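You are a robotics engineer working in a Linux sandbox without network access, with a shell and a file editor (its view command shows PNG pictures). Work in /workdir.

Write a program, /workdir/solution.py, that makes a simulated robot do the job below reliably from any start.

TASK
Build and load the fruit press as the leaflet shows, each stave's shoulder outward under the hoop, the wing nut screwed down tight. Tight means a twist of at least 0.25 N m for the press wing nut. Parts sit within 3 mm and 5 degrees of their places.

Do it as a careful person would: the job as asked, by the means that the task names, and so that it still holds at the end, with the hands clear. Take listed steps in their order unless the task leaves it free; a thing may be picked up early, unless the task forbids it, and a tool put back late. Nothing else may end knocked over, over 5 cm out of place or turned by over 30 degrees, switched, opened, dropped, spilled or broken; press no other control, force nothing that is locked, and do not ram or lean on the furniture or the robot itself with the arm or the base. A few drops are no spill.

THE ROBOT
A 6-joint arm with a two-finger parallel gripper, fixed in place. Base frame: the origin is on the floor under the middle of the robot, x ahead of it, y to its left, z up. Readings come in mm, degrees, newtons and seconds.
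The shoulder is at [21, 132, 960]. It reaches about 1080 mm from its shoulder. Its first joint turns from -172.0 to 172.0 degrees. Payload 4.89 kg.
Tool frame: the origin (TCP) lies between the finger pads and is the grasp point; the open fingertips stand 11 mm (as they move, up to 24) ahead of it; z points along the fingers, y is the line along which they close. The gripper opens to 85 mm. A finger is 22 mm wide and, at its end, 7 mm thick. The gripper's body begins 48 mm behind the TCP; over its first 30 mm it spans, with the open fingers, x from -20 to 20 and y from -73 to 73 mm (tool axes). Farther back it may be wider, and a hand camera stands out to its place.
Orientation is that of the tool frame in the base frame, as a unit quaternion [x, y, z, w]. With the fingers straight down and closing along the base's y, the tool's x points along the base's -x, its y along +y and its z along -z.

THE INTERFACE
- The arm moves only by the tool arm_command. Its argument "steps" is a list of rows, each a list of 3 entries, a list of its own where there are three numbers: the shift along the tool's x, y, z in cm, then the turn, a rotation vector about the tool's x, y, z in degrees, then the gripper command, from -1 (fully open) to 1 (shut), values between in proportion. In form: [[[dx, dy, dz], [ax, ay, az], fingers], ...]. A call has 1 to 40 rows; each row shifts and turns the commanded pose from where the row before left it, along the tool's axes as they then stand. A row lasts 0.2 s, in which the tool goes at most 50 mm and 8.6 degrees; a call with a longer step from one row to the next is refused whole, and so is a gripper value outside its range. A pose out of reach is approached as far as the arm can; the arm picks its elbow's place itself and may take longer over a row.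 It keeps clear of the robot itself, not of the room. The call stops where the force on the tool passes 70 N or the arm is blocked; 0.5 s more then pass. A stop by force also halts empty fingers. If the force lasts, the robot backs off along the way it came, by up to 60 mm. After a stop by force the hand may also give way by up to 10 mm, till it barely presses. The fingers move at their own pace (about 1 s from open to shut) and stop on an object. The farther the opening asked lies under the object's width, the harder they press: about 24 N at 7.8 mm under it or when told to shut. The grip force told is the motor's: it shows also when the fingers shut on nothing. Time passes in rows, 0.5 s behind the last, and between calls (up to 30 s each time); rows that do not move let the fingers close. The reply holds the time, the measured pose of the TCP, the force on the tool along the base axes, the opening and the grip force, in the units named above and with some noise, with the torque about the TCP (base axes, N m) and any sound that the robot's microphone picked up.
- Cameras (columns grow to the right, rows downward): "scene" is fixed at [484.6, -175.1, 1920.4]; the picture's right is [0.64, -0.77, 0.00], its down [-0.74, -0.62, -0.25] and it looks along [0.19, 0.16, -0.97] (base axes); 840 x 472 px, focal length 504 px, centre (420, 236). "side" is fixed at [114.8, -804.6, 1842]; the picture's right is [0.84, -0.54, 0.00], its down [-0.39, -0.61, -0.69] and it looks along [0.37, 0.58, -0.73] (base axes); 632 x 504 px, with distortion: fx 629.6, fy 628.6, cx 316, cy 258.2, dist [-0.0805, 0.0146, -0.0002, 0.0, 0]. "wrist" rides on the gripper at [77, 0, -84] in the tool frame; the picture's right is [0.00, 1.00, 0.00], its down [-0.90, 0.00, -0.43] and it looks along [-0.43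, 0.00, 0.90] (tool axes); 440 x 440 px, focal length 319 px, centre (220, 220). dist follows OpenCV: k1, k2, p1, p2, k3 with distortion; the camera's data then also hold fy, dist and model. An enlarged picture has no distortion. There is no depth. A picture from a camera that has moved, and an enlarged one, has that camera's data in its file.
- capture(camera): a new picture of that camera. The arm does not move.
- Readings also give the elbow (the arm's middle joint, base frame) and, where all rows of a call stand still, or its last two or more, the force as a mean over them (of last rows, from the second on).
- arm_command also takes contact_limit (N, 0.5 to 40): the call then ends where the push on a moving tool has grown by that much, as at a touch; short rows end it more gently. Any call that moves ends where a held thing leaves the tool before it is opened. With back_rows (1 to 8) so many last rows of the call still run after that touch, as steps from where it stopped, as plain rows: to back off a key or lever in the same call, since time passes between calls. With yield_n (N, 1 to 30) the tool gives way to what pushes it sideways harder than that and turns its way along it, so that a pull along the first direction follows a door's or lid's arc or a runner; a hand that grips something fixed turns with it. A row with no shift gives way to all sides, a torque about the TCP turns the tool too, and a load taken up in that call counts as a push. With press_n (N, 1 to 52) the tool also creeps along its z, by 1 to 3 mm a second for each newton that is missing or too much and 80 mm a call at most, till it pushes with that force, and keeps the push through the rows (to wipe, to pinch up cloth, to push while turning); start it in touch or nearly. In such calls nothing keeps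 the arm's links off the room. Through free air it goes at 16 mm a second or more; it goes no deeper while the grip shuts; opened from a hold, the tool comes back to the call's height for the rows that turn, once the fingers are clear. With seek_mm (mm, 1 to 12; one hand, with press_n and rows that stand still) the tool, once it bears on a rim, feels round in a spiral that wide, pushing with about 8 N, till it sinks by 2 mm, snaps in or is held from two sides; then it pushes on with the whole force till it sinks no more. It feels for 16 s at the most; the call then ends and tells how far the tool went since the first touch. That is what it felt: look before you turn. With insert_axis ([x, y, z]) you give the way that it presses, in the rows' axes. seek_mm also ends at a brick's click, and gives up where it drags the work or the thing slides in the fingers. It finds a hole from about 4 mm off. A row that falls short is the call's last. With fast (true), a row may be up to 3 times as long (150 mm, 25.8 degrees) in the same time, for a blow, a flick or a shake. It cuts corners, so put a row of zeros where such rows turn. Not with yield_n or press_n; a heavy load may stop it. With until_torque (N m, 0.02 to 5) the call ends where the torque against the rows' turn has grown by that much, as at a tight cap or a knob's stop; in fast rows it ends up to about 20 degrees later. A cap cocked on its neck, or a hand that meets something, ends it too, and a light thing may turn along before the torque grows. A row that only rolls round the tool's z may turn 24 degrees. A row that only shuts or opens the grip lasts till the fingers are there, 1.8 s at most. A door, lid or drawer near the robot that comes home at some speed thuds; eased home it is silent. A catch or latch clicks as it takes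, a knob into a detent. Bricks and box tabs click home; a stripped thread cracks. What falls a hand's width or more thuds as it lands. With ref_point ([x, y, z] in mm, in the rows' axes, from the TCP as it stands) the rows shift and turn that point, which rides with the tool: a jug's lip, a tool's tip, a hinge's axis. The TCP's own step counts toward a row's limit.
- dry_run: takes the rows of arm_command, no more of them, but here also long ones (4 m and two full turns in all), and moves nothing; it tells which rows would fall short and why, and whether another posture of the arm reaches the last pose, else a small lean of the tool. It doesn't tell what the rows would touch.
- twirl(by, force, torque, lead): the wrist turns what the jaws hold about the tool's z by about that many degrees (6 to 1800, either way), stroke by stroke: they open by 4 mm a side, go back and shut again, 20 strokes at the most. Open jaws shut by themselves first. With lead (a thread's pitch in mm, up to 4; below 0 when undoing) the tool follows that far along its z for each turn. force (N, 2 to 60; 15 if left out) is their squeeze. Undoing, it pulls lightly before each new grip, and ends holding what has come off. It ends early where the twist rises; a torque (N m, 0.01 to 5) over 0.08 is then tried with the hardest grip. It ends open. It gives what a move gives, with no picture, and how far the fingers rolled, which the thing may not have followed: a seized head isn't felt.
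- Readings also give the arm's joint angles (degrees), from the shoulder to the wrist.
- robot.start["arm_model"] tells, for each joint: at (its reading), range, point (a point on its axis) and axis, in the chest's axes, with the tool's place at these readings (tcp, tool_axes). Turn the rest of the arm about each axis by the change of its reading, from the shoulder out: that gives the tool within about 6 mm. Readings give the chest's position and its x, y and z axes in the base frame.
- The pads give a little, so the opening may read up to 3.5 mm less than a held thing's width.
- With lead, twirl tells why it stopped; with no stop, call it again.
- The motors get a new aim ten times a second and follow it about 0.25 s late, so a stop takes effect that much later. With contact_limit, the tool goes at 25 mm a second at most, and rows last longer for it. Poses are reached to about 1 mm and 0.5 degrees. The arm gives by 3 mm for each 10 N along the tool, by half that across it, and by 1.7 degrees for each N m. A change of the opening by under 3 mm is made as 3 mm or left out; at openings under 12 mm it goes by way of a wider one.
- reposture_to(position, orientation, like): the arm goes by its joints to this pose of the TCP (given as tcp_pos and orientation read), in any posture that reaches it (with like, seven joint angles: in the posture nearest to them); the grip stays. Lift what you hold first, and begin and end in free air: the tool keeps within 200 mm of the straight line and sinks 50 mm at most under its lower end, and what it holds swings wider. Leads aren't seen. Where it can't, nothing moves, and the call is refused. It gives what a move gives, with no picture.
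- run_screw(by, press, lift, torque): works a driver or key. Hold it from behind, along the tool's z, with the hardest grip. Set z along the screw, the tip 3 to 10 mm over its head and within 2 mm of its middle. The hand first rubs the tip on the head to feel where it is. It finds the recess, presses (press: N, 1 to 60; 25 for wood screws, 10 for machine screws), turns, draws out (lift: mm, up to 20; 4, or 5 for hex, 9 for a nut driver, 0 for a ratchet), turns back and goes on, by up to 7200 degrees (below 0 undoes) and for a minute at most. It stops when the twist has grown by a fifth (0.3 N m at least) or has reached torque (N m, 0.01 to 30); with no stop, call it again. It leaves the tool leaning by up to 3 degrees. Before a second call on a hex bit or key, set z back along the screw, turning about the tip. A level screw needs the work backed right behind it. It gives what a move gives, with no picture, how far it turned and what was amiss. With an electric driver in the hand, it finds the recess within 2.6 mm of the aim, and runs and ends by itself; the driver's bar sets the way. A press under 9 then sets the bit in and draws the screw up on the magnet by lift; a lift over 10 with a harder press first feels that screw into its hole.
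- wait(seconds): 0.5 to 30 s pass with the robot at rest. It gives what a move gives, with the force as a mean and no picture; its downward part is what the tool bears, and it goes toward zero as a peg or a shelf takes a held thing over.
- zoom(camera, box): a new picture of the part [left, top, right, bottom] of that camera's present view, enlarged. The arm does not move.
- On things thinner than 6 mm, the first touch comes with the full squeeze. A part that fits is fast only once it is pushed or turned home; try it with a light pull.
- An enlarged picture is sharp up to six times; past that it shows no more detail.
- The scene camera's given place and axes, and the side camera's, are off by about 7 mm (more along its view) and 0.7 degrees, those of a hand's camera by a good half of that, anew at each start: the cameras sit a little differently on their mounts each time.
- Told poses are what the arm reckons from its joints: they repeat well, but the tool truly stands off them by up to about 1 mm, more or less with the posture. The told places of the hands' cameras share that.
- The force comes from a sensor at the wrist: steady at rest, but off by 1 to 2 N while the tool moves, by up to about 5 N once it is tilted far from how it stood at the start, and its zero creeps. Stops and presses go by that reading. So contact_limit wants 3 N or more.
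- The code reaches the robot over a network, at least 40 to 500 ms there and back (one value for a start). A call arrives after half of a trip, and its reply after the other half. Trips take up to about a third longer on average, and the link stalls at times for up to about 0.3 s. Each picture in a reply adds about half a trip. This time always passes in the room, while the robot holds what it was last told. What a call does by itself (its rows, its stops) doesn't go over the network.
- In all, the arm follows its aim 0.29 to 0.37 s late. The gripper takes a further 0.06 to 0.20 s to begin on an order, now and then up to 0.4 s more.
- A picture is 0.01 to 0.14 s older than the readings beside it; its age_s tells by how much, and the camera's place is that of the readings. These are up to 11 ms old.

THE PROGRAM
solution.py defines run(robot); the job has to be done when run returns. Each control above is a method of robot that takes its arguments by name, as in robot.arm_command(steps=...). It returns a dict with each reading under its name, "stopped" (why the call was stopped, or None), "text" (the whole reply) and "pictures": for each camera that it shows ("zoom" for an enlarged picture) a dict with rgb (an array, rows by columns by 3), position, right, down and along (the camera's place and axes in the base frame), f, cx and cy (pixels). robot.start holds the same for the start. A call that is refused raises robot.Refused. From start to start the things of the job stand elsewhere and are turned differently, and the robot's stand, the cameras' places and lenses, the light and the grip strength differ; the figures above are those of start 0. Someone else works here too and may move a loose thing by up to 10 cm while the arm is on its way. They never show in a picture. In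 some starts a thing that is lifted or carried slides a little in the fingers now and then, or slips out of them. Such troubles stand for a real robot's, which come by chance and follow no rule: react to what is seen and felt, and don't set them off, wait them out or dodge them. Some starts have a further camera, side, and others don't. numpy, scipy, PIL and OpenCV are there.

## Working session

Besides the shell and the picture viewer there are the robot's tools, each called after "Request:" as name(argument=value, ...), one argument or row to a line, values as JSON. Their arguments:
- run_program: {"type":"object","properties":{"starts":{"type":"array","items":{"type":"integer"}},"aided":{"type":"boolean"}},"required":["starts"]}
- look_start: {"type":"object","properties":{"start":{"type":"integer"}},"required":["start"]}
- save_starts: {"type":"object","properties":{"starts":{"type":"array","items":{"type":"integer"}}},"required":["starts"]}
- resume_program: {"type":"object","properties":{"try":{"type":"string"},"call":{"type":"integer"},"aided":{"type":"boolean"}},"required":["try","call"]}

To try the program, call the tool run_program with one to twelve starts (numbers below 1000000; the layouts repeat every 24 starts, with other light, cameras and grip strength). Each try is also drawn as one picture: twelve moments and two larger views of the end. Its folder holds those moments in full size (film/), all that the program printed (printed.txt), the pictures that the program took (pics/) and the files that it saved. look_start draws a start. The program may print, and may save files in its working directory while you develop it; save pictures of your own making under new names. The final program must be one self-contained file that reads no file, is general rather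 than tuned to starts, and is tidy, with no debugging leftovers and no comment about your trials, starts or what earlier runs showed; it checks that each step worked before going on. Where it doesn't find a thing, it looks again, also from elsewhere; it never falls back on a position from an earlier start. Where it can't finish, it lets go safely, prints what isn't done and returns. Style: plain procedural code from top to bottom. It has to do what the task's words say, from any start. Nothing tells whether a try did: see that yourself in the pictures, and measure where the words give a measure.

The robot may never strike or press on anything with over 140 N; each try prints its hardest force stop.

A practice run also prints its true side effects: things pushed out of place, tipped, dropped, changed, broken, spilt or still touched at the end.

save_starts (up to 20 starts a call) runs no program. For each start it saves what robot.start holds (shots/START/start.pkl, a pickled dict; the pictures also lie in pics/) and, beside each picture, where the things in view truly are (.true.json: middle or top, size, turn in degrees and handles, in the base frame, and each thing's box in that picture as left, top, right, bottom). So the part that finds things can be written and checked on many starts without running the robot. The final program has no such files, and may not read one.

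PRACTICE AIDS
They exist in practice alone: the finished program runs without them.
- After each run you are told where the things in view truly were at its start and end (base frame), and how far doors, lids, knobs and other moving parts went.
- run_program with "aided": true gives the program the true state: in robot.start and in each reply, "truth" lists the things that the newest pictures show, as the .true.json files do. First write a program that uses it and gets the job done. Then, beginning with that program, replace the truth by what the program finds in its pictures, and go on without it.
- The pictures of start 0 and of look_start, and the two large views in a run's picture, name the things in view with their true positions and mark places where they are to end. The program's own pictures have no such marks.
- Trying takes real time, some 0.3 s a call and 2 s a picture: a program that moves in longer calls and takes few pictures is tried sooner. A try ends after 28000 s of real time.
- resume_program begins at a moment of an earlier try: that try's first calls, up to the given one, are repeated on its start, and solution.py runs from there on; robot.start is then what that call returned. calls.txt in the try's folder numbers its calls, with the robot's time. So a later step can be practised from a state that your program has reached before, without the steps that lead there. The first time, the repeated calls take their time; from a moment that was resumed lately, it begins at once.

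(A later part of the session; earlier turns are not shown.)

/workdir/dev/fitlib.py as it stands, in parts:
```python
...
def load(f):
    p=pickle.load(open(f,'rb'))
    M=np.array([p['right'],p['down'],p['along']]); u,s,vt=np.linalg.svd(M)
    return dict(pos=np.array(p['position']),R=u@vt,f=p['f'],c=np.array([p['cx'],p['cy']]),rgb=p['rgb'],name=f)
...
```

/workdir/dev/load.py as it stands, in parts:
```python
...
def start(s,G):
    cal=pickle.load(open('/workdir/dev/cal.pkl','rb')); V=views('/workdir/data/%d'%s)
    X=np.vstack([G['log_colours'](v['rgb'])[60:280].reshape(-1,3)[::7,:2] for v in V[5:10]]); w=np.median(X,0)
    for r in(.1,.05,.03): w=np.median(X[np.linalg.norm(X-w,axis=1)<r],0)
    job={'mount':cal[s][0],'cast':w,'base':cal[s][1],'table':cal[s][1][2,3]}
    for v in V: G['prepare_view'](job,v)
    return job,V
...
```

Request:
run_program(
  starts=[108,109,110,111,120,121,122,123,124,125],
  aided=true,
)

```text
start 108: the program ran to its end; ended at 1501 s after 597 calls; force stops 0; side effects: none; picture: runs/062_start108/film.png
truly, at the start (base frame, mm): oak stave middle [928.0, 227.0, 792.0], turned -127.0 degrees; oak stave middle [637.0, 289.0, 792.0], turned -16.0 degrees; oak stave middle [787.0, 370.0, 792.0], turned -173.0 degrees; oak stave middle [868.0, 30.0, 792.0], turned -77.0 degrees; oak stave middle [558.0, -254.0, 792.0], turned 155.0 degrees; oak stave middle [875.0, 306.0, 792.0], turned -113.0 degrees; oak stave middle [846.0, -80.0, 792.0], turned -17.0 degrees; oak stave middle [780.0, -54.0, 792.0], turned 104.0 degrees; oak stave middle [850.0, 217.0, 792.0], turned 34.0 degrees; oak stave middle [820.0, 282.0, 792.0], turned 32.0 degrees; pulp bundle middle [582.0, -74.0, 771.0], turned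 -152.0 degrees; half-moon board middle [650.0, 193.0, 747.0], turned 69.0 degrees; pulp bundle middle [641.0, 53.0, 771.0], turned 60.0 degrees; half-moon board middle [625.0, 368.0, 747.0], turned 66.0 degrees; press block middle [707.0, -571.0, 751.0], turned 171.0 degrees; press block middle [596.0, -660.0, 751.0], turned -148.0 degrees
truly, at the end (base frame, mm): oak stave middle [650.0, -130.0, 834.0], turned 162.0 degrees; oak stave middle [748.0, -202.0, 835.0], turned -54.0 degrees; oak stave middle [673.0, -202.0, 834.0], turned -126.0 degrees; oak stave middle [771.0, -131.0, 834.0], turned 18.0 degrees; oak stave middle [673.0, -98.0, 834.0], turned 126.0 degrees; oak stave middle [649.0, -169.0, 834.0], turned -162.0 degrees; oak stave middle [748.0, -98.0, 834.0], turned 54.0 degrees; oak stave middle [710.0, -86.0, 835.0], turned 90.0 degrees; oak stave middle [771.0, -169.0, 834.0], turned -18.0 degrees; oak stave middle [710.0, -214.0, 835.0], turned -90.0 degrees; pulp bundle middle [711.0, -121.0, 813.0], turned 90.0 degrees; half-moon board middle [709.0, -119.0, 851.0], turned 90.0 degrees; pulp bundle middle [711.0, -179.0, 813.0], turned -91.0 degrees; half-moon board middle [711.0, -180.0, 851.0], turned -91.0 degrees; press block middle [711.0, -171.0, 891.0], turned 180.0 degrees; press block middle [710.0, -129.0, 891.0], turned -180.0 degrees
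LIMIT

start 109: the program ran to its end; ended at 554 s after 329 calls; force stops 0; side effects: none; picture: runs/062_start109/film.png
truly, at the start (base frame, mm): oak stave middle [817.0, 291.0, 792.0], turned 15.0 degrees; oak stave middle [626.0, 423.0, 792.0], turned -109.0 degrees; oak stave middle [827.0, -102.0, 792.0], turned -122.0 degrees; oak stave middle [785.0, -2.0, 792.0], turned 117.0 degrees; oak stave middle [839.0, -14.0, 792.0], turned -173.0 degrees; oak stave middle [821.0, 68.0, 792.0], turned -172.0 degrees; oak stave middle [847.0, 214.0, 792.0], turned 115.0 degrees; oak stave middle [482.0, 296.0, 792.0], turned 8.0 degrees; oak stave middle [693.0, 359.0, 792.0], turned 74.0 degrees; oak stave middle [723.0, 26.0, 792.0], turned 69.0 degrees; pulp bundle middle [474.0, 180.0, 771.0], turned -174.0 degrees; half-moon board middle [590.0, 205.0, 747.0], turned -70.0 degrees; pulp bundle middle [588.0, 43.0, 771.0], turned -140.0 degrees; half-moon board middle [565.0, 314.0, 747.0], turned -80.0 degrees; press block middle [716.0, -261.0, 751.0], turned -90.0 degrees; press block middle [522.0, -445.0, 751.0], turned -98.0 degrees
truly, at the end (base frame, mm): oak stave middle [817.0, 291.0, 792.0], turned 15.0 degrees; oak stave middle [626.0, 423.0, 792.0], turned -109.0 degrees; oak stave middle [827.0, -102.0, 792.0], turned -122.0 degrees; oak stave middle [785.0, -2.0, 792.0], turned 117.0 degrees; oak stave middle [839.0, -14.0, 792.0], turned -173.0 degrees; oak stave middle [821.0, 68.0, 792.0], turned -172.0 degrees; oak stave middle [847.0, 214.0, 792.0], turned 115.0 degrees; oak stave middle [482.0, 296.0, 792.0], turned 8.0 degrees; oak stave middle [693.0, 359.0, 792.0], turned 74.0 degrees; oak stave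 middle [723.0, 26.0, 792.0], turned 69.0 degrees; pulp bundle middle [536.0, 85.0, 771.0], turned -180.0 degrees; half-moon board middle [590.0, 205.0, 747.0], turned -70.0 degrees; pulp bundle middle [660.0, -70.0, 813.0], turned 90.0 degrees; half-moon board middle [565.0, 314.0, 747.0], turned -80.0 degrees; press block middle [716.0, -261.0, 751.0], turned -90.0 degrees; press block middle [522.0, -445.0, 751.0], turned -98.0 degrees
Not done: the pulp bundles, the boards, the staves, the hoop, the lower blocks, the upper blocks, the wing nut, tightening the nut.

start 110: the program ran to its end; ended at 1937 s after 770 calls; force stops 0; side effects: none; picture: runs/062_start110/film.png
truly, at the start (base frame, mm): oak stave middle [655.0, -631.0, 792.0], turned 122.0 degrees; oak stave middle [326.0, -340.0, 792.0], turned 164.0 degrees; oak stave middle [329.0, -477.0, 792.0], turned 167.0 degrees; oak stave middle [148.0, -593.0, 792.0], turned 74.0 degrees; oak stave middle [509.0, -323.0, 792.0], turned -109.0 degrees; oak stave middle [593.0, -567.0, 792.0], turned -48.0 degrees; oak stave middle [514.0, -716.0, 792.0], turned -79.0 degrees; oak stave middle [413.0, -705.0, 792.0], turned 23.0 degrees; oak stave middle [677.0, -485.0, 792.0], turned -15.0 degrees; oak stave middle [374.0, -520.0, 792.0], turned -25.0 degrees; pulp bundle middle [453.0, -658.0, 771.0], turned -139.0 degrees; half-moon board middle [453.0, -355.0, 747.0], turned -126.0 degrees; pulp bundle middle [398.0, -408.0, 771.0], turned 51.0 degrees; half-moon board middle [496.0, -219.0, 747.0], turned -57.0 degrees; press block middle [-83.0, -797.0, 751.0], turned -58.0 degrees; press block middle [-165.0, -920.0, 751.0], turned 48.0 degrees
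truly, at the end (base frame, mm): oak stave middle [234.0, -614.0, 834.0], turned 153.0 degrees; oak stave middle [261.0, -588.0, 835.0], turned 117.0 degrees; oak stave middle [299.0, -582.0, 835.0], turned 81.0 degrees; oak stave middle [333.0, -600.0, 835.0], turned 45.0 degrees; oak stave middle [227.0, -653.0, 834.0], turned -171.0 degrees; oak stave middle [280.0, -706.0, 834.0], turned -99.0 degrees; oak stave middle [319.0, -701.0, 835.0], turned -63.0 degrees; oak stave middle [351.0, -634.0, 835.0], turned 9.0 degrees; oak stave middle [243.0, -691.0, 835.0], turned -135.0 degrees; oak stave middle [346.0, -672.0, 835.0], turned -27.0 degrees; pulp bundle middle [270.0, -664.0, 813.0], turned -135.0 degrees; half-moon board middle [267.0, -665.0, 851.0], turned -135.0 degrees; pulp bundle middle [311.0, -622.0, 813.0], turned 45.0 degrees; half-moon board middle [312.0, -622.0, 851.0], turned 43.0 degrees; press block middle [304.0, -660.0, 869.0], turned -135.0 degrees; press block middle [305.0, -629.0, 891.0], turned 135.0 degrees
The press is built and loaded, and its nut is tight.

start 111: the program ran to its end; ended at 2209 s after 839 calls; force stops 0; side effects: none; picture: runs/062_start111/film.png
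truly, at the start (base frame, mm): oak stave middle [856.0, 77.0, 792.0], turned 98.0 degrees; oak stave middle [658.0, 91.0, 792.0], turned -111.0 degrees; oak stave middle [806.0, 247.0, 792.0], turned -35.0 degrees; oak stave middle [1006.0, -16.0, 792.0], turned -26.0 degrees; oak stave middle [640.0, 279.0, 792.0], turned -158.0 degrees; oak stave middle [812.0, 397.0, 792.0], turned 28.0 degrees; oak stave middle [660.0, 418.0, 792.0], turned 147.0 degrees; oak stave middle [797.0, 196.0, 792.0], turned 84.0 degrees; oak stave middle [726.0, 429.0, 792.0], turned -151.0 degrees; oak stave middle [945.0, -87.0, 792.0], turned -121.0 degrees; pulp bundle middle [754.0, 123.0, 771.0], turned -96.0 degrees; half-moon board middle [723.0, 271.0, 747.0], turned -90.0 degrees; pulp bundle middle [715.0, 193.0, 771.0], turned -95.0 degrees; half-moon board middle [728.0, 340.0, 747.0], turned -83.0 degrees; press block middle [738.0, -421.0, 751.0], turned 123.0 degrees; press block middle [794.0, -226.0, 751.0], turned -173.0 degrees
truly, at the end (base frame, mm): oak stave middle [810.0, 14.0, 834.0], turned 90.0 degrees; oak stave middle [772.0, 2.0, 835.0], turned 126.0 degrees; oak stave middle [847.0, -102.0, 834.0], turned -54.0 degrees; oak stave middle [871.0, -31.0, 834.0], turned 18.0 degrees; oak stave middle [749.0, -31.0, 834.0], turned 162.0 degrees; oak stave middle [810.0, -114.0, 834.0], turned -90.0 degrees; oak stave middle [772.0, -102.0, 834.0], turned -126.0 degrees; oak stave middle [870.0, -70.0, 834.0], turned -18.0 degrees; oak stave middle [749.0, -70.0, 834.0], turned -162.0 degrees; oak stave middle [847.0, 2.0, 834.0], turned 54.0 degrees; pulp bundle middle [810.0, -20.0, 813.0], turned 90.0 degrees; half-moon board middle [810.0, -79.0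, 851.0], turned -91.0 degrees; pulp bundle middle [810.0, -80.0, 813.0], turned -90.0 degrees; half-moon board middle [809.0, -21.0, 851.0], turned 92.0 degrees; press block middle [811.0, -72.0, 891.0], turned 180.0 degrees; press block middle [830.0, -49.0, 869.0], turned -90.0 degrees
The press is built and loaded, and its nut is tight.

start 120: the program ran to its end; ended at 1953 s after 730 calls; force stops 0; side effects: none; picture: runs/062_start120/film.png
truly, at the start (base frame, mm): oak stave middle [899.0, -43.0, 792.0], turned -165.0 degrees; oak stave middle [1042.0, 223.0, 792.0], turned 26.0 degrees; oak stave middle [627.0, 238.0, 792.0], turned -121.0 degrees; oak stave middle [741.0, 394.0, 792.0], turned -116.0 degrees; oak stave middle [951.0, 198.0, 792.0], turned -75.0 degrees; oak stave middle [685.0, 235.0, 792.0], turned 98.0 degrees; oak stave middle [599.0, 295.0, 792.0], turned -109.0 degrees; oak stave middle [890.0, 425.0, 792.0], turned -161.0 degrees; oak stave middle [589.0, 352.0, 792.0], turned 65.0 degrees; oak stave middle [948.0, -17.0, 792.0], turned 33.0 degrees; pulp bundle middle [624.0, 27.0, 771.0], turned 57.0 degrees; half-moon board middle [698.0, 309.0, 747.0], turned -98.0 degrees; pulp bundle middle [655.0, 130.0, 771.0], turned 116.0 degrees; half-moon board middle [669.0, 455.0, 747.0], turned -172.0 degrees; press block middle [616.0, -421.0, 751.0], turned 158.0 degrees; press block middle [599.0, -81.0, 751.0], turned 13.0 degrees
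truly, at the end (base frame, mm): oak stave middle [821.0, -70.0, 834.0], turned -18.0 degrees; oak stave middle [699.0, -70.0, 835.0], turned -163.0 degrees; oak stave middle [760.0, 14.0, 834.0], turned 90.0 degrees; oak stave middle [722.0, -101.0, 834.0], turned -126.0 degrees; oak stave middle [797.0, -102.0, 834.0], turned -54.0 degrees; oak stave middle [798.0, 2.0, 834.0], turned 54.0 degrees; oak stave middle [723.0, 2.0, 834.0], turned 126.0 degrees; oak stave middle [760.0, -114.0, 834.0], turned -90.0 degrees; oak stave middle [699.0, -31.0, 834.0], turned 162.0 degrees; oak stave middle [820.0, -30.0, 835.0], turned 18.0 degrees; pulp bundle middle [759.0, -19.0, 813.0], turned 93.0 degrees; half-moon board middle [762.0, -80.0, 851.0], turned -92.0 degrees; pulp bundle middle [762.0, -80.0, 813.0], turned -91.0 degrees; half-moon board middle [759.0, -19.0, 851.0], turned 90.0 degrees; press block middle [761.0, -29.0, 891.0], turned -180.0 degrees; press block middle [739.0, -49.0, 869.0], turned 90.0 degrees
The press is built and loaded, and its nut is tight.

start 121: the program ran to its end; ended at 1789 s after 707 calls; force stops 0; side effects: none; picture: runs/062_start121/film.png
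truly, at the start (base frame, mm): oak stave middle [817.0, -10.0, 792.0], turned -136.0 degrees; oak stave middle [923.0, 59.0, 792.0], turned -95.0 degrees; oak stave middle [979.0, 330.0, 792.0], turned 150.0 degrees; oak stave middle [659.0, 287.0, 792.0], turned 94.0 degrees; oak stave middle [968.0, 219.0, 792.0], turned -82.0 degrees; oak stave middle [727.0, 392.0, 792.0], turned 19.0 degrees; oak stave middle [685.0, 3.0, 792.0], turned 37.0 degrees; oak stave middle [671.0, 111.0, 792.0], turned 40.0 degrees; oak stave middle [758.0, 70.0, 792.0], turned 7.0 degrees; oak stave middle [840.0, -212.0, 792.0], turned -49.0 degrees; pulp bundle middle [613.0, -2.0, 771.0], turned 156.0 degrees; half-moon board middle [651.0, 225.0, 747.0], turned 71.0 degrees; pulp bundle middle [628.0, -168.0, 771.0], turned 175.0 degrees; half-moon board middle [645.0, 379.0, 747.0], turned 160.0 degrees; press block middle [921.0, -200.0, 751.0], turned 161.0 degrees; press block middle [671.0, -639.0, 751.0], turned -99.0 degrees
truly, at the end (base frame, mm): oak stave middle [760.0, -37.0, 835.0], turned 90.0 degrees; oak stave middle [722.0, -49.0, 834.0], turned 126.0 degrees; oak stave middle [722.0, -152.0, 834.0], turned -126.0 degrees; oak stave middle [699.0, -119.0, 835.0], turned -162.0 degrees; oak stave middle [699.0, -80.0, 834.0], turned 162.0 degrees; oak stave middle [760.0, -164.0, 834.0], turned -90.0 degrees; oak stave middle [798.0, -48.0, 835.0], turned 54.0 degrees; oak stave middle [797.0, -152.0, 834.0], turned -53.0 degrees; oak stave middle [821.0, -119.0, 834.0], turned -18.0 degrees; oak stave middle [821.0, -80.0, 834.0], turned 18.0 degrees; pulp bundle middle [760.0, -70.0, 813.0], turned 89.0 degrees; half-moon board middle [761.0, -69.0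, 851.0], turned 90.0 degrees; pulp bundle middle [761.0, -130.0, 813.0], turned -90.0 degrees; half-moon board middle [760.0, -130.0, 851.0], turned -89.0 degrees; press block middle [761.0, -122.0, 891.0], turned 180.0 degrees; press block middle [782.0, -99.0, 869.0], turned -90.0 degrees
The press is built and loaded, and its nut is tight.

start 122: the program ran to its end; ended at 2079 s after 687 calls; force stops 0; side effects: none; picture: runs/062_start122/film.png
truly, at the start (base frame, mm): oak stave middle [695.0, 253.0, 792.0], turned -61.0 degrees; oak stave middle [646.0, 65.0, 792.0], turned -177.0 degrees; oak stave middle [940.0, 337.0, 792.0], turned -91.0 degrees; oak stave middle [877.0, 52.0, 792.0], turned -171.0 degrees; oak stave middle [805.0, 442.0, 792.0], turned -174.0 degrees; oak stave middle [628.0, 252.0, 792.0], turned -71.0 degrees; oak stave middle [941.0, 289.0, 792.0], turned 137.0 degrees; oak stave middle [906.0, -63.0, 792.0], turned 171.0 degrees; oak stave middle [845.0, 127.0, 792.0], turned 162.0 degrees; oak stave middle [864.0, 420.0, 792.0], turned -105.0 degrees; pulp bundle middle [593.0, 2.0, 771.0], turned -98.0 degrees; half-moon board middle [629.0, 349.0, 747.0], turned -93.0 degrees; pulp bundle middle [665.0, 183.0, 771.0], turned 93.0 degrees; half-moon board middle [649.0, 500.0, 747.0], turned 153.0 degrees; press block middle [774.0, -178.0, 751.0], turned 145.0 degrees; press block middle [580.0, -398.0, 751.0], turned 59.0 degrees
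truly, at the end (base frame, mm): oak stave middle [760.0, -64.0, 834.0], turned -90.0 degrees; oak stave middle [821.0, 20.0, 835.0], turned 18.0 degrees; oak stave middle [699.0, 19.0, 835.0], turned 162.0 degrees; oak stave middle [797.0, 50.0, 835.0], turned 54.0 degrees; oak stave middle [760.0, 61.0, 835.0], turned 90.0 degrees; oak stave middle [722.0, -52.0, 834.0], turned -126.0 degrees; oak stave middle [699.0, -20.0, 834.0], turned -162.0 degrees; oak stave middle [797.0, -52.0, 834.0], turned -55.0 degrees; oak stave middle [821.0, -19.0, 834.0], turned -18.0 degrees; oak stave middle [724.0, 50.0, 835.0], turned 126.0 degrees; pulp bundle middle [761.0, -29.0, 813.0], turned -90.0 degrees; half-moon board middle [762.0, -29.0, 851.0], turned -91.0 degrees; pulp bundle middle [761.0, 29.0, 813.0], turned 90.0 degrees; half-moon board middle [760.0, 29.0, 851.0], turned 90.0 degrees; press block middle [739.0, 1.0, 869.0], turned 90.0 degrees; press block middle [781.0, 0.0, 869.0], turned 90.0 degrees
The press is built and loaded, and its nut is tight.

start 123: the program ran to its end; ended at 1715 s after 590 calls; force stops 0; side effects: none; picture: runs/062_start123/film.png
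truly, at the start (base frame, mm): oak stave middle [804.0, 394.0, 792.0], turned -142.0 degrees; oak stave middle [757.0, -61.0, 792.0], turned 126.0 degrees; oak stave middle [483.0, 59.0, 792.0], turned 162.0 degrees; oak stave middle [816.0, 307.0, 792.0], turned 6.0 degrees; oak stave middle [650.0, 360.0, 792.0], turned 171.0 degrees; oak stave middle [488.0, 414.0, 792.0], turned 70.0 degrees; oak stave middle [614.0, 431.0, 792.0], turned -122.0 degrees; oak stave middle [530.0, 25.0, 792.0], turned 116.0 degrees; oak stave middle [710.0, 127.0, 792.0], turned 45.0 degrees; oak stave middle [773.0, 121.0, 792.0], turned 10.0 degrees; pulp bundle middle [569.0, -141.0, 771.0], turned -173.0 degrees; half-moon board middle [587.0, 313.0, 747.0], turned 15.0 degrees; pulp bundle middle [661.0, 564.0, 771.0], turned 119.0 degrees; half-moon board middle [896.0, 440.0, 747.0], turned 76.0 degrees; press block middle [744.0, -118.0, 751.0], turned -18.0 degrees; press block middle [602.0, -474.0, 751.0], turned -23.0 degrees
truly, at the end (base frame, mm): oak stave middle [622.0, -52.0, 835.0], turned -126.0 degrees; oak stave middle [698.0, -52.0, 834.0], turned -54.0 degrees; oak stave middle [599.0, 20.0, 834.0], turned 162.0 degrees; oak stave middle [721.0, 19.0, 834.0], turned 18.0 degrees; oak stave middle [599.0, -19.0, 834.0], turned -162.0 degrees; oak stave middle [721.0, -20.0, 834.0], turned -18.0 degrees; oak stave middle [660.0, -64.0, 835.0], turned -90.0 degrees; oak stave middle [622.0, 52.0, 834.0], turned 126.0 degrees; oak stave middle [660.0, 64.0, 835.0], turned 90.0 degrees; oak stave middle [697.0, 52.0, 834.0], turned 54.0 degrees; pulp bundle middle [660.0, -30.0, 813.0], turned -90.0 degrees; half-moon board middle [659.0, 31.0, 851.0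], turned 90.0 degrees; pulp bundle middle [661.0, 30.0, 813.0], turned 90.0 degrees; half-moon board middle [660.0, -31.0, 851.0], turned -90.0 degrees; press block middle [680.0, 0.0, 869.0], turned -90.0 degrees; press block middle [660.0, 21.0, 891.0], turned 0.0 degrees
The press is built and loaded, and its nut is tight.

start 124: the program ran to its end; ended at 1776 s after 639 calls; force stops 1, the hardest at 87 N; side effects: none; picture: runs/062_start124/film.png
truly, at the start (base frame, mm): oak stave middle [799.0, 11.0, 792.0], turned 29.0 degrees; oak stave middle [961.0, 121.0, 792.0], turned 108.0 degrees; oak stave middle [659.0, -11.0, 792.0], turned -17.0 degrees; oak stave middle [648.0, -109.0, 792.0], turned 31.0 degrees; oak stave middle [1020.0, 294.0, 792.0], turned -47.0 degrees; oak stave middle [690.0, 363.0, 792.0], turned 150.0 degrees; oak stave middle [621.0, 347.0, 792.0], turned -144.0 degrees; oak stave middle [703.0, -8.0, 792.0], turned 37.0 degrees; oak stave middle [785.0, 188.0, 792.0], turned 8.0 degrees; oak stave middle [759.0, 61.0, 792.0], turned 109.0 degrees; pulp bundle middle [917.0, 10.0, 771.0], turned 71.0 degrees; half-moon board middle [695.0, 204.0, 747.0], turned -77.0 degrees; pulp bundle middle [673.0, 127.0, 771.0], turned 94.0 degrees; half-moon board middle [738.0, 300.0, 747.0], turned -89.0 degrees; press block middle [632.0, -468.0, 751.0], turned -77.0 degrees; press block middle [994.0, -304.0, 751.0], turned 26.0 degrees
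truly, at the end (base frame, mm): oak stave middle [848.0, -48.0, 834.0], turned 54.0 degrees; oak stave middle [773.0, -48.0, 834.0], turned 126.0 degrees; oak stave middle [871.0, -120.0, 834.0], turned -18.0 degrees; oak stave middle [810.0, -164.0, 834.0], turned -90.0 degrees; oak stave middle [749.0, -81.0, 834.0], turned 162.0 degrees; oak stave middle [749.0, -120.0, 835.0], turned -162.0 degrees; oak stave middle [772.0, -152.0, 834.0], turned -126.0 degrees; oak stave middle [871.0, -80.0, 834.0], turned 18.0 degrees; oak stave middle [848.0, -152.0, 835.0], turned -54.0 degrees; oak stave middle [810.0, -36.0, 835.0], turned 90.0 degrees; pulp bundle middle [811.0, -71.0, 813.0], turned 90.0 degrees; half-moon board middle [810.0, -69.0, 851.0], turned 89.0 degrees; pulp bundle middle [811.0, -130.0, 813.0], turned -90.0 degrees; half-moon board middle [810.0, -131.0, 851.0], turned -90.0 degrees; press block middle [810.0, -121.0, 891.0], turned 0.0 degrees; press block middle [831.0, -99.0, 869.0], turned 90.0 degrees
LIMIT

start 125: the program ran to its end; ended at 2068 s after 774 calls; force stops 0; side effects: none; picture: runs/062_start125/film.png
truly, at the start (base frame, mm): oak stave middle [799.0, -69.0, 792.0], turned -88.0 degrees; oak stave middle [607.0, -4.0, 798.0], turned -149.0 degrees; oak stave middle [779.0, -16.0, 792.0], turned 80.0 degrees; oak stave middle [626.0, 252.0, 792.0], turned 0.0 degrees; oak stave middle [473.0, 127.0, 792.0], turned 109.0 degrees; oak stave middle [587.0, 108.0, 792.0], turned -142.0 degrees; oak stave middle [748.0, 392.0, 792.0], turned -55.0 degrees; oak stave middle [617.0, 193.0, 792.0], turned -116.0 degrees; oak stave middle [657.0, 411.0, 792.0], turned 64.0 degrees; oak stave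 middle [638.0, 66.0, 792.0], turned 138.0 degrees; pulp bundle middle [512.0, -12.0, 771.0], turned 156.0 degrees; half-moon board middle [860.0, 322.0, 747.0], turned 139.0 degrees; pulp bundle middle [509.0, 251.0, 771.0], turned 111.0 degrees; half-moon board middle [522.0, 404.0, 747.0], turned -16.0 degrees; press block middle [684.0, -281.0, 751.0], turned 7.0 degrees; press block middle [778.0, -187.0, 751.0], turned -171.0 degrees
truly, at the end (base frame, mm): oak stave middle [622.0, -152.0, 835.0], turned -126.0 degrees; oak stave middle [660.0, -164.0, 835.0], turned -90.0 degrees; oak stave middle [599.0, -120.0, 834.0], turned -162.0 degrees; oak stave middle [697.0, -48.0, 834.0], turned 54.0 degrees; oak stave middle [660.0, -36.0, 835.0], turned 90.0 degrees; oak stave middle [697.0, -152.0, 834.0], turned -54.0 degrees; oak stave middle [721.0, -80.0, 834.0], turned 18.0 degrees; oak stave middle [599.0, -81.0, 834.0], turned 162.0 degrees; oak stave middle [720.0, -120.0, 834.0], turned -18.0 degrees; oak stave middle [622.0, -48.0, 834.0], turned 126.0 degrees; pulp bundle middle [660.0, -71.0, 813.0], turned 89.0 degrees; half-moon board middle [660.0, -69.0, 851.0], turned 90.0 degrees; pulp bundle middle [660.0, -130.0, 813.0], turned -90.0 degrees; half-moon board middle [660.0, -131.0, 851.0], turned -90.0 degrees; press block middle [638.0, -100.0, 869.0], turned 90.0 degrees; press block middle [681.0, -100.0, 869.0], turned -90.0 degrees
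The press is built and loaded, and its nut is tight.
```

```bash
cd /workdir; for s in 108 109 124; do echo "== $s"; n=$(grep -m1 INJECT runs/062_start$s/log.txt | sed -e 's/^\[.*\]#/#/' | awk '{print substr($1,2)}'); grep -h INJECT runs/062_start$s/log.txt; done; ./lr 062_start109 48 36; echo; ./lr 062_start108 470 22;  echo; ./lr 062_start124 490 30
```

```text
== 108
== 109
#105 t246 !! INJECT pulp bundle [ 12. -25.  77.] w 48.7
== 124
#211 t572 !! INJECT stave [ 90. -29.  28.] w 9.1
#51 I [588. 42.] pu86 st87 bo93 
#57 TAKE True pulp bundle [587.1 41.4 739.5][-140.6 -0. -0.] s0.86 grip [-0.3 -25. 67.3][-90. 15. -180.] w40 -> 0 w 39.7
#68 CHECK False pulp bundle [0.2 2.5 -0.][2. 0.7 0.3] s0.93 
#76 IP ['pulp bundle [-2.2 29.9 0.][92.3 0. 0.] s0.84'] 
#83 TAKE True pulp bundle [656.9 -72.3 781.5][92.3 0.2 -0.] s0.84 grip [-2.2 33.1 67.6][-90. -15. 180.] w37 -> 0 w 37.1
#96 I [474. 179.] pu86 st88 bo93 bo95 
#102 TAKE True pulp bundle [472.8 178.7 739.5][-173.5 -0.1 -0.] s0.87 grip [-0.3 25. 67.3][-90. -15. -180.] w40 -> 1 w 40.0
#105 !! INJECT pulp bundle [12. -25. 77.] w 48.7
#106 carry False 0.8s [696. -128. 925.]
#115 I [696. -128.] st88 bl73 pu71 st85 st80 
#123 IP [] 
#132 I [667. -273.] pu69 bl79 bl75 wi79 
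#132 make_way 2s pulp bundle [635.3 -274.8 760.][12.3 -90. 170.] s0.70 True
#138 TAKE True pulp bundle [635.6 -274.9 759.8][-177.7 -89.8 0.1] s0.70 grip [23.8 0. 30.][-90. 0. 90.] w61 -> [538.6 83.4 749.4][180. -31. 0.] w 62.1
#147 !! {'out of reach, approached as far as the arm can': "row 1 (row 1: the arm would meet the robot's body; short by 19.0 mm and 0.0 degrees)"} [510.7, 84.9, 789.2] w 
#148 !! {'out of reach, approached as far as the arm can': "row 1 (row 1: the arm would meet the robot's body; short by 29.0 mm and 0.0 degrees)"} [510.7, 84.9, 789.3] w 
#150 !! {'out of reach, approached as far as the arm can': "row 1 (row 1: the arm would meet the robot's body; short by 29.0 mm and 0.0 degrees)"} [510.7, 84.9, 789.3] w 
#152 !! {'out of reach, approached as far as the arm can': "row 1 (row 1: the arm would meet the robot's body; short by 29.0 mm and 0.0 degrees)"} [510.7, 84.9, 789.3] w 
#153 I [555. 83.] pu92 bo93 
#153 let_tip None
#154 !! {'out of reach, approached as far as the arm can': "row 1 (row 1: the arm would meet the robot's body; short by 25.0 mm and 0.0 degrees)"} [510.7, 84.9, 789.3] w 
#156 !! {'out of reach, approached as far as the arm can': "row 1 (row 1: the arm would meet the robot's body; short by 25.0 mm and 0.0 degrees)"} [510.7, 84.9, 789.3] w 
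#157 I [536. 84.] pu91 bo93 
#158 !! {'out of reach, approached as far as the arm can': "row 1 (row 1: the arm would meet the robot's body; short by 32.0 mm and 0.0 degrees)"} [510.7, 84.9, 789.3] w 
#158 TAKE False pulp bundle [535.8 83.6 739.5][-178.9 0. 0.] s0.91 grip [-0.3 25. 67.3][-90. -15. 180.] w40 -> 1 w 62.3
#159 !! {'out of reach, approached as far as the arm can': "row 1 (row 1: the arm would meet the robot's body; short by 25.0 mm and 0.0 degrees)"} [510.7, 84.9, 789.3] w 
#161 !! {'out of reach, approached as far as the arm can': "row 1 (row 1: the arm would meet the robot's body; short by 25.0 mm and 0.0 degrees)"} [510.7, 84.9, 789.3] w 
#162 I [536. 84.] pu91 bo93 
#163 !! {'out of reach, approached as far as the arm can': "row 1 (row 1: the arm would meet the robot's body; short by 32.0 mm and 0.0 degrees)"} [510.7, 84.9, 789.3] w 
#163 TAKE False pulp bundle [535.8 83.6 739.5][-178.9 0. 0.] s0.91 grip [-0.3 25. 67.3][-90. -15. -180.] w40 -> 1 w 62.3
#164 !! {'out of reach, approached as far as the arm can': "row 1 (row 1: the arm would meet the robot's body; short by 25.0 mm and 0.0 degrees)"} [510.7, 84.9, 789.3] w 
#166 !! {'out of reach, approached as far as the arm can': "row 1 (row 1: the arm would meet the robot's body; short by 25.0 mm and 0.0 degrees)"} [510.7, 84.9, 789.3] w 
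#167 I [536. 84.] pu91 bo93 
#168 !! {'out of reach, approached as far as the arm can': "row 1 (row 1: the arm would meet the robot's body; short by 32.0 mm and 0.0 degrees)"} [510.7, 84.9, 789.3] w 
#168 TAKE False pulp bundle [535.8 83.7 739.5][-178.9 0. -0.] s0.92 grip [-0.3 25. 67.3][-90. -15. -180.] w40 -> 1 w 62.3
#169 !! {'out of reach, approached as far as the arm can': "row 1 (row 1: the arm would meet the robot's body; short by 25.0 mm and 0.0 degrees)"} [510.7, 84.9, 789.3] w 

#487 survey 9s short ['block'] le81 ra84 bl53 wi64
#491 I [690. -839.] short ['block']
#515 survey 8s short ['block'] le81 ra84 wi71 bl60
#523 IP ['wing nut [-0.1 -0. 127.9][-98.2 0. 0.1] s0.87', 'block [-27.6 -7.3 98.][-89. -0. -0.] s0.50'] short ['block']
#532 IP ['wing nut [-0.1 0. 128.][-98.2 0.1 0.2] s0.84', 'block [-27.4 -7.3 98.][-89.3 -0. -0.] s0.51'] short ['block']
#532 make_way 0s wing nut [710.5 -149.7 909.9][-98.2 0.1 0.2] s0.84 True
#532 make_way 0s wing nut [710.5 -149.7 909.9][-98.2 0.1 0.2] s0.84 True
#538 TAKE True wing nut [710. -149.6 909.9][-98.1 0.1 0.1] s0.84 grip [0. 0. 34.1][180. 0. 180.] w36 -> [750.6 -384.7 739.9][-135. 0. 0.] w 35.9
#539 !! stopped in row 7: the held thing left the tool [740.3, -183.9, 973.2] w 0.0
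#541 carry False 0.8s [711. -150. 973.]
#548 I [711. -150.] wi78 short ['block']
#556 IP ['wing nut [-0. 0. 128.3][-73.2 -0. -0.] s0.88'] short ['block']
#556 CHECK False block [0.2 1.2 0.8][0.1 0.3 0.4] s0.47 
#565 IP ['block [-21.5 -0.1 76.][88.8 0. 0.] s0.44', 'wing nut [-0.1 0.1 128.1][-73.1 -0. 0.3] s0.88'] short ['block']
#565 STEP the lower blocks True
#589 survey 8s short ['block'] le81 ra84 wi88
#597 IP ['wing nut [-0.1 -0.1 128.2][-73.2 -0.1 -0.1] s0.88'] short ['block']
#597 END cpu 171

#493 I [966. -134.] bl84 
#499 TAKE True block [965.6 -133. 739.7][-75.1 0. 0.] s0.85 grip [-22. 0. 35.2][180. 0. 180.] w22 -> 0 w 22.0
#510 STEP the upper blocks True
#514 I [742. -298.] wi84 
#520 TAKE True wing nut [741.5 -298.1 739.7][16.3 -0. -0.1] s0.84 grip [0. 0. 34.1][-180. 0. -180.] w36 -> 0 w 35.9
#529 start_nut False
#530 !! stopped in row 7: the force on the tool passed its limit at 87 N (the readings are from after the stop) {'stops so far': '1, the hardest at 87 N'} [799.8, -108.5,
#531 !! stopped in row 2: TOUCH {'stops so far': '1, the hardest at 87 N'} [799.9, -107.9, 962.4] w 34.8
#531 carry False 1.3s [800. -106. 962.]
#532 !! {'stops so far': '1, the hardest at 87 N'} [798.3, -109.1, 965.4] w 33.6
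#533 borne False wi 0.08 held
#534 !! stopped in row 4: the held thing left the tool {'stops so far': '1, the hardest at 87 N'} [802.9, -124.6, 985.5] w 0.0
#535 !! {'stops so far': '1, the hardest at 87 N'} [802.9, -124.8, 985.4] w 0.0
#536 !! {'stops so far': '1, the hardest at 87 N'} [798.2, -109.2, 974.6] w 0.0
#536 carry False 1.1s [798. -108. 975.]
#536 put_aside None
#537 !! {'stops so far': '1, the hardest at 87 N'} [800.5, -113.6, 1074.7] w 0.0
#538 !! {'stops so far': '1, the hardest at 87 N'} [796.3, -43.9, 999.4] w 85.1
#540 !! {'stops so far': '1, the hardest at 87 N'} [734.0, -100.1, 998.9] w 85.1
#542 !! {'stops so far': '1, the hardest at 87 N'} [777.8, -171.1, 999.3] w 85.1
#543 I [798. -108.] short ['wing nut']
#544 !! {'stops so far': '1, the hardest at 87 N'} [842.6, -78.9, 1012.9] w 85.1
#546 !! {'stops so far': '1, the hardest at 87 N'} [785.8, -69.1, 1012.9] w 85.1
#548 !! {'stops so far': '1, the hardest at 87 N'} [778.6, -124.6, 1012.2] w 85.1
#550 !! {'stops so far': '1, the hardest at 87 N'} [836.3, -130.0, 1012.2] w 85.1
#551 IP [] short ['wing nut']
#551 CHECK False block [-1. 0.3 -2.3][-0.4 0.3 0.4] s0.31 
#551 CHECK False block [0.5 0.4 -2.2][-0.2 0.3 0.5] s0.30 
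#552 !! {'stops so far': '1, the hardest at 87 N'} [636.0, -577.8, 1053.5] w 85.1
#554 !! {'stops so far': '1, the hardest at 87 N'} [629.3, -380.0, 1053.7] w 85.1
```

```bash
cd /workdir; ./lg 062_start124 '' 200 | sed -e 's/^\[.*\]#/#/' | awk '{n=substr($1,2)+0} n>=518 && n<=530' | cut -c1-200; awk '{n=substr($1,2)+0} n>=519 && n<=534' runs/062_start124/calls.log | cut -c1-210; echo; ./lr 062_start108 340 40 200 | awk '{n=substr($1,2)+0} n<=491'
```

```text
#520 borne True wi 0.92 grip
#520 TAKE True wing nut [741.5 -298.1 739.7][16.3 -0. -0.1] s0.84 grip [0. 0. 34.1][-180. 0. -180.] w36 o58 c3.0 -> 0 w 35.9
#522 carry True 0.8s [811. -99. 965.]
#523 borne True wi 0.90 held
#523 held wi [0. 0. -0.][-0. 0. -0.] w 35.9 err 
#525 lower True [-0.2 -0.1 -0.1]
#529 start_nut False
#530 !! stopped in row 7: the force on the tool passed its limit at 87 N (the readings are from after the stop); the commanded pose is now the measured one {'stops so far': '1, the hardest at 87 N'} [
#519 arm_ {'steps': 2} t1458.4 p[740.5, -299.5, 774.4] F[-0.8, 0.9, -0.1] T[-0.07, -0.05, 0.0] w35.9/43.7  
#520 capt {'camera': 'wrist'} tNone pNone FNone TNone wNone/None  
#521 arm_ {'steps': 26} t1466.3 p[810.2, -137.1, 974.7] F[-0.1, 0.1, -4.1] T[-0.01, -0.02, 0.01] w35.9/44.0  
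#522 arm_ {'steps': 6, 'contact_limit': 6.0} t1469.3 p[810.7, -100.8, 964.7] F[-0.1, -0.3, -4.6] T[0.04, -0.01, 0.01] w35.9/44.0  
#523 zoom {'camera': 'wrist', 'box': [16, 32, 424, 440]} tNone pNone FNone TNone wNone/None  
#524 arm_ {'steps': 2, 'contact_limit': 6.0} t1471.6 p[809.8, -100.5, 961.5] F[-0.2, -0.3, -4.7] T[0.04, -0.03, 0.02] w35.9/44.2  
#525 arm_ {'steps': 17, 'contact_limit': 6.0} t1474.8 p[810.3, -100.8, 947.3] F[0.4, 0.0, -4.1] T[0.02, 0.06, 0.03] w35.9/43.0 stopped in row 11: TOUCH 
#526 arm_ {'steps': 40, 'press_n': 6, 'until_torque': 0.15} t1483.9 p[809.7, -99.5, 946.4] F[-1.9, 3.3, 2.2] T[0.0, 0.08, 0.06] w35.9/43.6  
#527 arm_ {'steps': 17, 'press_n': 6, 'until_torque': 0.15} t1488.4 p[810.5, -99.7, 945.6] F[0.6, 2.7, 3.3] T[-0.07, -0.02, 0.05] w35.9/44.0  
#528 arm_ {'steps': 10, 'contact_limit': 11} t1491.5 p[810.5, -99.7, 945.7] F[2.9, 2.1, -13.1] T[-0.12, -0.17, 0.03] w35.9/43.6  
#529 arm_ {'steps': 6, 'contact_limit': 11} t1493.1 p[810.5, -99.8, 945.8] F[1.5, 2.2, -4.7] T[0.17, -0.07, 0.01] w35.9/43.8 stopped in row 3: TOUCH 
#530 arm_ {'steps': 36} t1496.8 p[799.8, -108.5, 962.1] F[-14.4, 0.6, 4.2] T[0.07, 0.29, 0.18] w35.1/43.6 stopped in row 7: the force on the tool passed its limit at 87 N (the readings are from after the stop);
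#531 arm_ {'steps': 3, 'contact_limit': 12.0} t1498.4 p[799.9, -107.9, 962.4] F[-0.5, 1.0, -3.4] T[-0.26, -0.02, -0.01] w34.8/43.8 stopped in row 2: TOUCH {'stops so far': '1, the hardest at 87 N'}
#532 arm_ {'steps': 3} t1500.1 p[798.3, -109.1, 965.4] F[-6.2, -1.5, -26.4] T[-0.36, 0.24, 0.04] w33.6/43.7  {'stops so far': '1, the hardest at 87 N'}
#533 zoom {'camera': 'wrist', 'box': [16, 32, 424, 440]} tNone pNone FNone TNone wNone/None  
#534 arm_ {'steps': 34} t1504.0 p[802.9, -124.6, 985.5] F[0.0, 0.0, -0.9] T[0.0, 0.0, 0.02] w0.0/35.5 stopped in row 4: the held thing left the tool; the commanded pose is now the measured one {'stops so far': 

#340 I [539. -329.] bl80 wi92 
#346 TAKE True block [539.7 -329.8 739.9][73.4 -0. 0.] s0.81 grip [25.4 0. 34.8][180. -15. 180.] w22 -> 1 w 21.9
#361 I [769. -442.] bl77 bl91 wi89 
#367 TAKE True block [768.7 -441.7 739.9][51.1 -0. 0.3] s0.77 grip [25.4 0. 34.8][-0. 15. 180.] w22 -> 0 w 21.9
#378 STEP the lower blocks True
#386 I [708. -574.] bl85 bl92 
#393 TAKE True block [707.1 -571. 737.8][-9.3 -0. -1.8] s0.85 grip [22. -0. 35.2][0. 0. 180.] w22 -> 1 w 21.9
#408 I [596. -659.] bl87 
#414 TAKE True block [597.1 -660.5 737.4][-147. 1.3 2.1] s0.88 grip [-22. -0. 35.2][-180. 0. -180.] w22 -> 0 w 21.9
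#426 STEP the upper blocks True
#430 I [679. -304.] wi89 
#436 TAKE True wing nut [678.6 -303.5 739.8][22.2 -0. -0.1] s0.90 grip [0. 0. 34.1][180. 0. 180.] w36 -> 0 w 35.9
#445 start_nut False
#446 !! stopped in row 7: the held thing left the tool [710.3, -197.7, 972.5] w 0.0
#448 carry False 1.3s [711. -163. 973.]
#448 put_aside None
#455 I [711. -163.] short ['wing nut']
#463 IP [] short ['wing nut']
#463 CHECK False block [-0.4 0.1 -1.6][0.2 0.2 -0.6] s0.27 
#463 CHECK False block [0.6 -0.6 -1.5][-0.5 -0.1 -0.9] s0.28 
#487 survey 9s short ['block'] le81 ra84 bl53 wi64
#491 I [690. -839.] short ['block']
```

```bash
cd /workdir; awk '{n=substr($1,2)+0} n>=139 && n<=149' runs/062_start109/calls.log | cut -c1-250; grep -h "robot's body\|robot's mast\|would meet" runs/*/calls.log | grep -o "the arm would meet[^;]*" | sort | uniq -c; grep -l "would meet" runs/*/calls.log; python - <<'E'
import pickle
s=pickle.load(open('/workdir/shots/0/start.pkl','rb')) if __import__('os').path.exists('/workdir/shots/0/start.pkl') else None
import glob
if s is None: s=pickle.load(open(glob.glob('/workdir/shots/*/start.pkl')[0],'rb'))
print(s['arm_model'])
E
```

```text
#139 arm_ {'steps': 40} t340.6 p[579.0, 84.7, 807.8] F[0.4, 2.3, -1.7] T[-0.18, -0.03, -0.29] w62.1/23.0  
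#140 arm_ {'steps': 2} t341.8 p[570.0, 84.6, 808.1] F[0.0, 2.1, -1.6] T[-0.14, -0.02, -0.27] w62.1/23.8  
#141 arm_ {'steps': 7, 'contact_limit': 6.0} t344.5 p[534.6, 85.4, 799.8] F[0.4, 2.3, -1.9] T[-0.17, -0.03, -0.29] w62.1/23.2  
#142 zoom {'camera': 'wrist', 'box': [40, 80, 400, 440]} tNone pNone FNone TNone wNone/None  
#143 arm_ {'steps': 2, 'contact_limit': 6.0} t345.9 p[532.4, 85.0, 796.4] F[0.1, 2.2, -1.7] T[-0.19, -0.02, -0.27] w62.1/23.4  
#144 arm_ {'steps': 13, 'contact_limit': 6.0} t348.0 p[533.8, 84.7, 787.9] F[0.4, 2.2, 1.2] T[-0.16, -0.06, -0.26] w62.1/23.5 stopped in row 7: TOUCH 
#145 arm_ {'steps': 2} t349.4 p[533.8, 84.7, 787.9] F[0.1, 2.3, 0.3] T[-0.18, -0.04, -0.28] w68.4/0.0  
#146 arm_ {'steps': 25} t355.1 p[510.7, 84.6, 788.0] F[0.4, 2.1, -0.2] T[-0.16, -0.06, -0.26] w68.4/0.1  
#147 arm_ {'steps': 6} t356.1 p[510.7, 84.9, 789.2] F[0.3, 2.0, -0.1] T[-0.15, -0.06, -0.27] w68.4/0.1  {'out of reach, approached as far as the arm can': "row 1 (row 1: the arm would meet the robot's body; short by 19.0 mm and 0.0 degrees)"}
#148 arm_ {'steps': 18} t357.8 p[510.7, 84.9, 789.3] F[0.3, 2.2, -0.3] T[-0.16, -0.08, -0.29] w85.3/0.1  {'out of reach, approached as far as the arm can': "row 1 (row 1: the arm would meet the robot's body; short by 29.0 mm and 0.0 degrees)"}
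#149 capt {'camera': 'wrist'} tNone pNone FNone TNone wNone/None  
    111 the arm would meet the robot's body
runs/034_start38/calls.log
runs/062_start109/calls.log
{'at': [16.53, -3.03, 0.0, 84.02, 81.04, 90.01, 16.5], 'range': [[-170.0, 170.0], [-95.0, 112.0], [0.0, 0.0], [2.0, 164.0], [-66.0, 273.0], [-170.0, 170.0], [-175.0, 175.0]], 'point': [[60.0, 0.0, 0.0], [20.7, 132.3, 0.0], [20.7, 132.3, 0.0], [36.5, 0.3, 424.4], [407.7, 110.5, 485.7], [371.5, 232.3, 485.7], [467.5, 260.7, 385.8]], 'axis': [[0.0, 0.0, 1.0], [-0.2846, 0.9586, 0.0], [0.0, 0.0, 0.0], [-0.2846, 0.9586, 0.0], [0.2846, -0.9586, 0.0], [-0.9586, -0.2846, -0.0008], [0.0008, 0.0001, -1.0]], 'slides': [False, False, False, False, False, False, False], 'tcp': [467.6, 260.7, 243.8], 'tool_axes': [[-1.0, -0.0006, -0.0008], [-0.0006, 1.0, 0.0001], [0.0008, 0.0001, -1.0]]}
```

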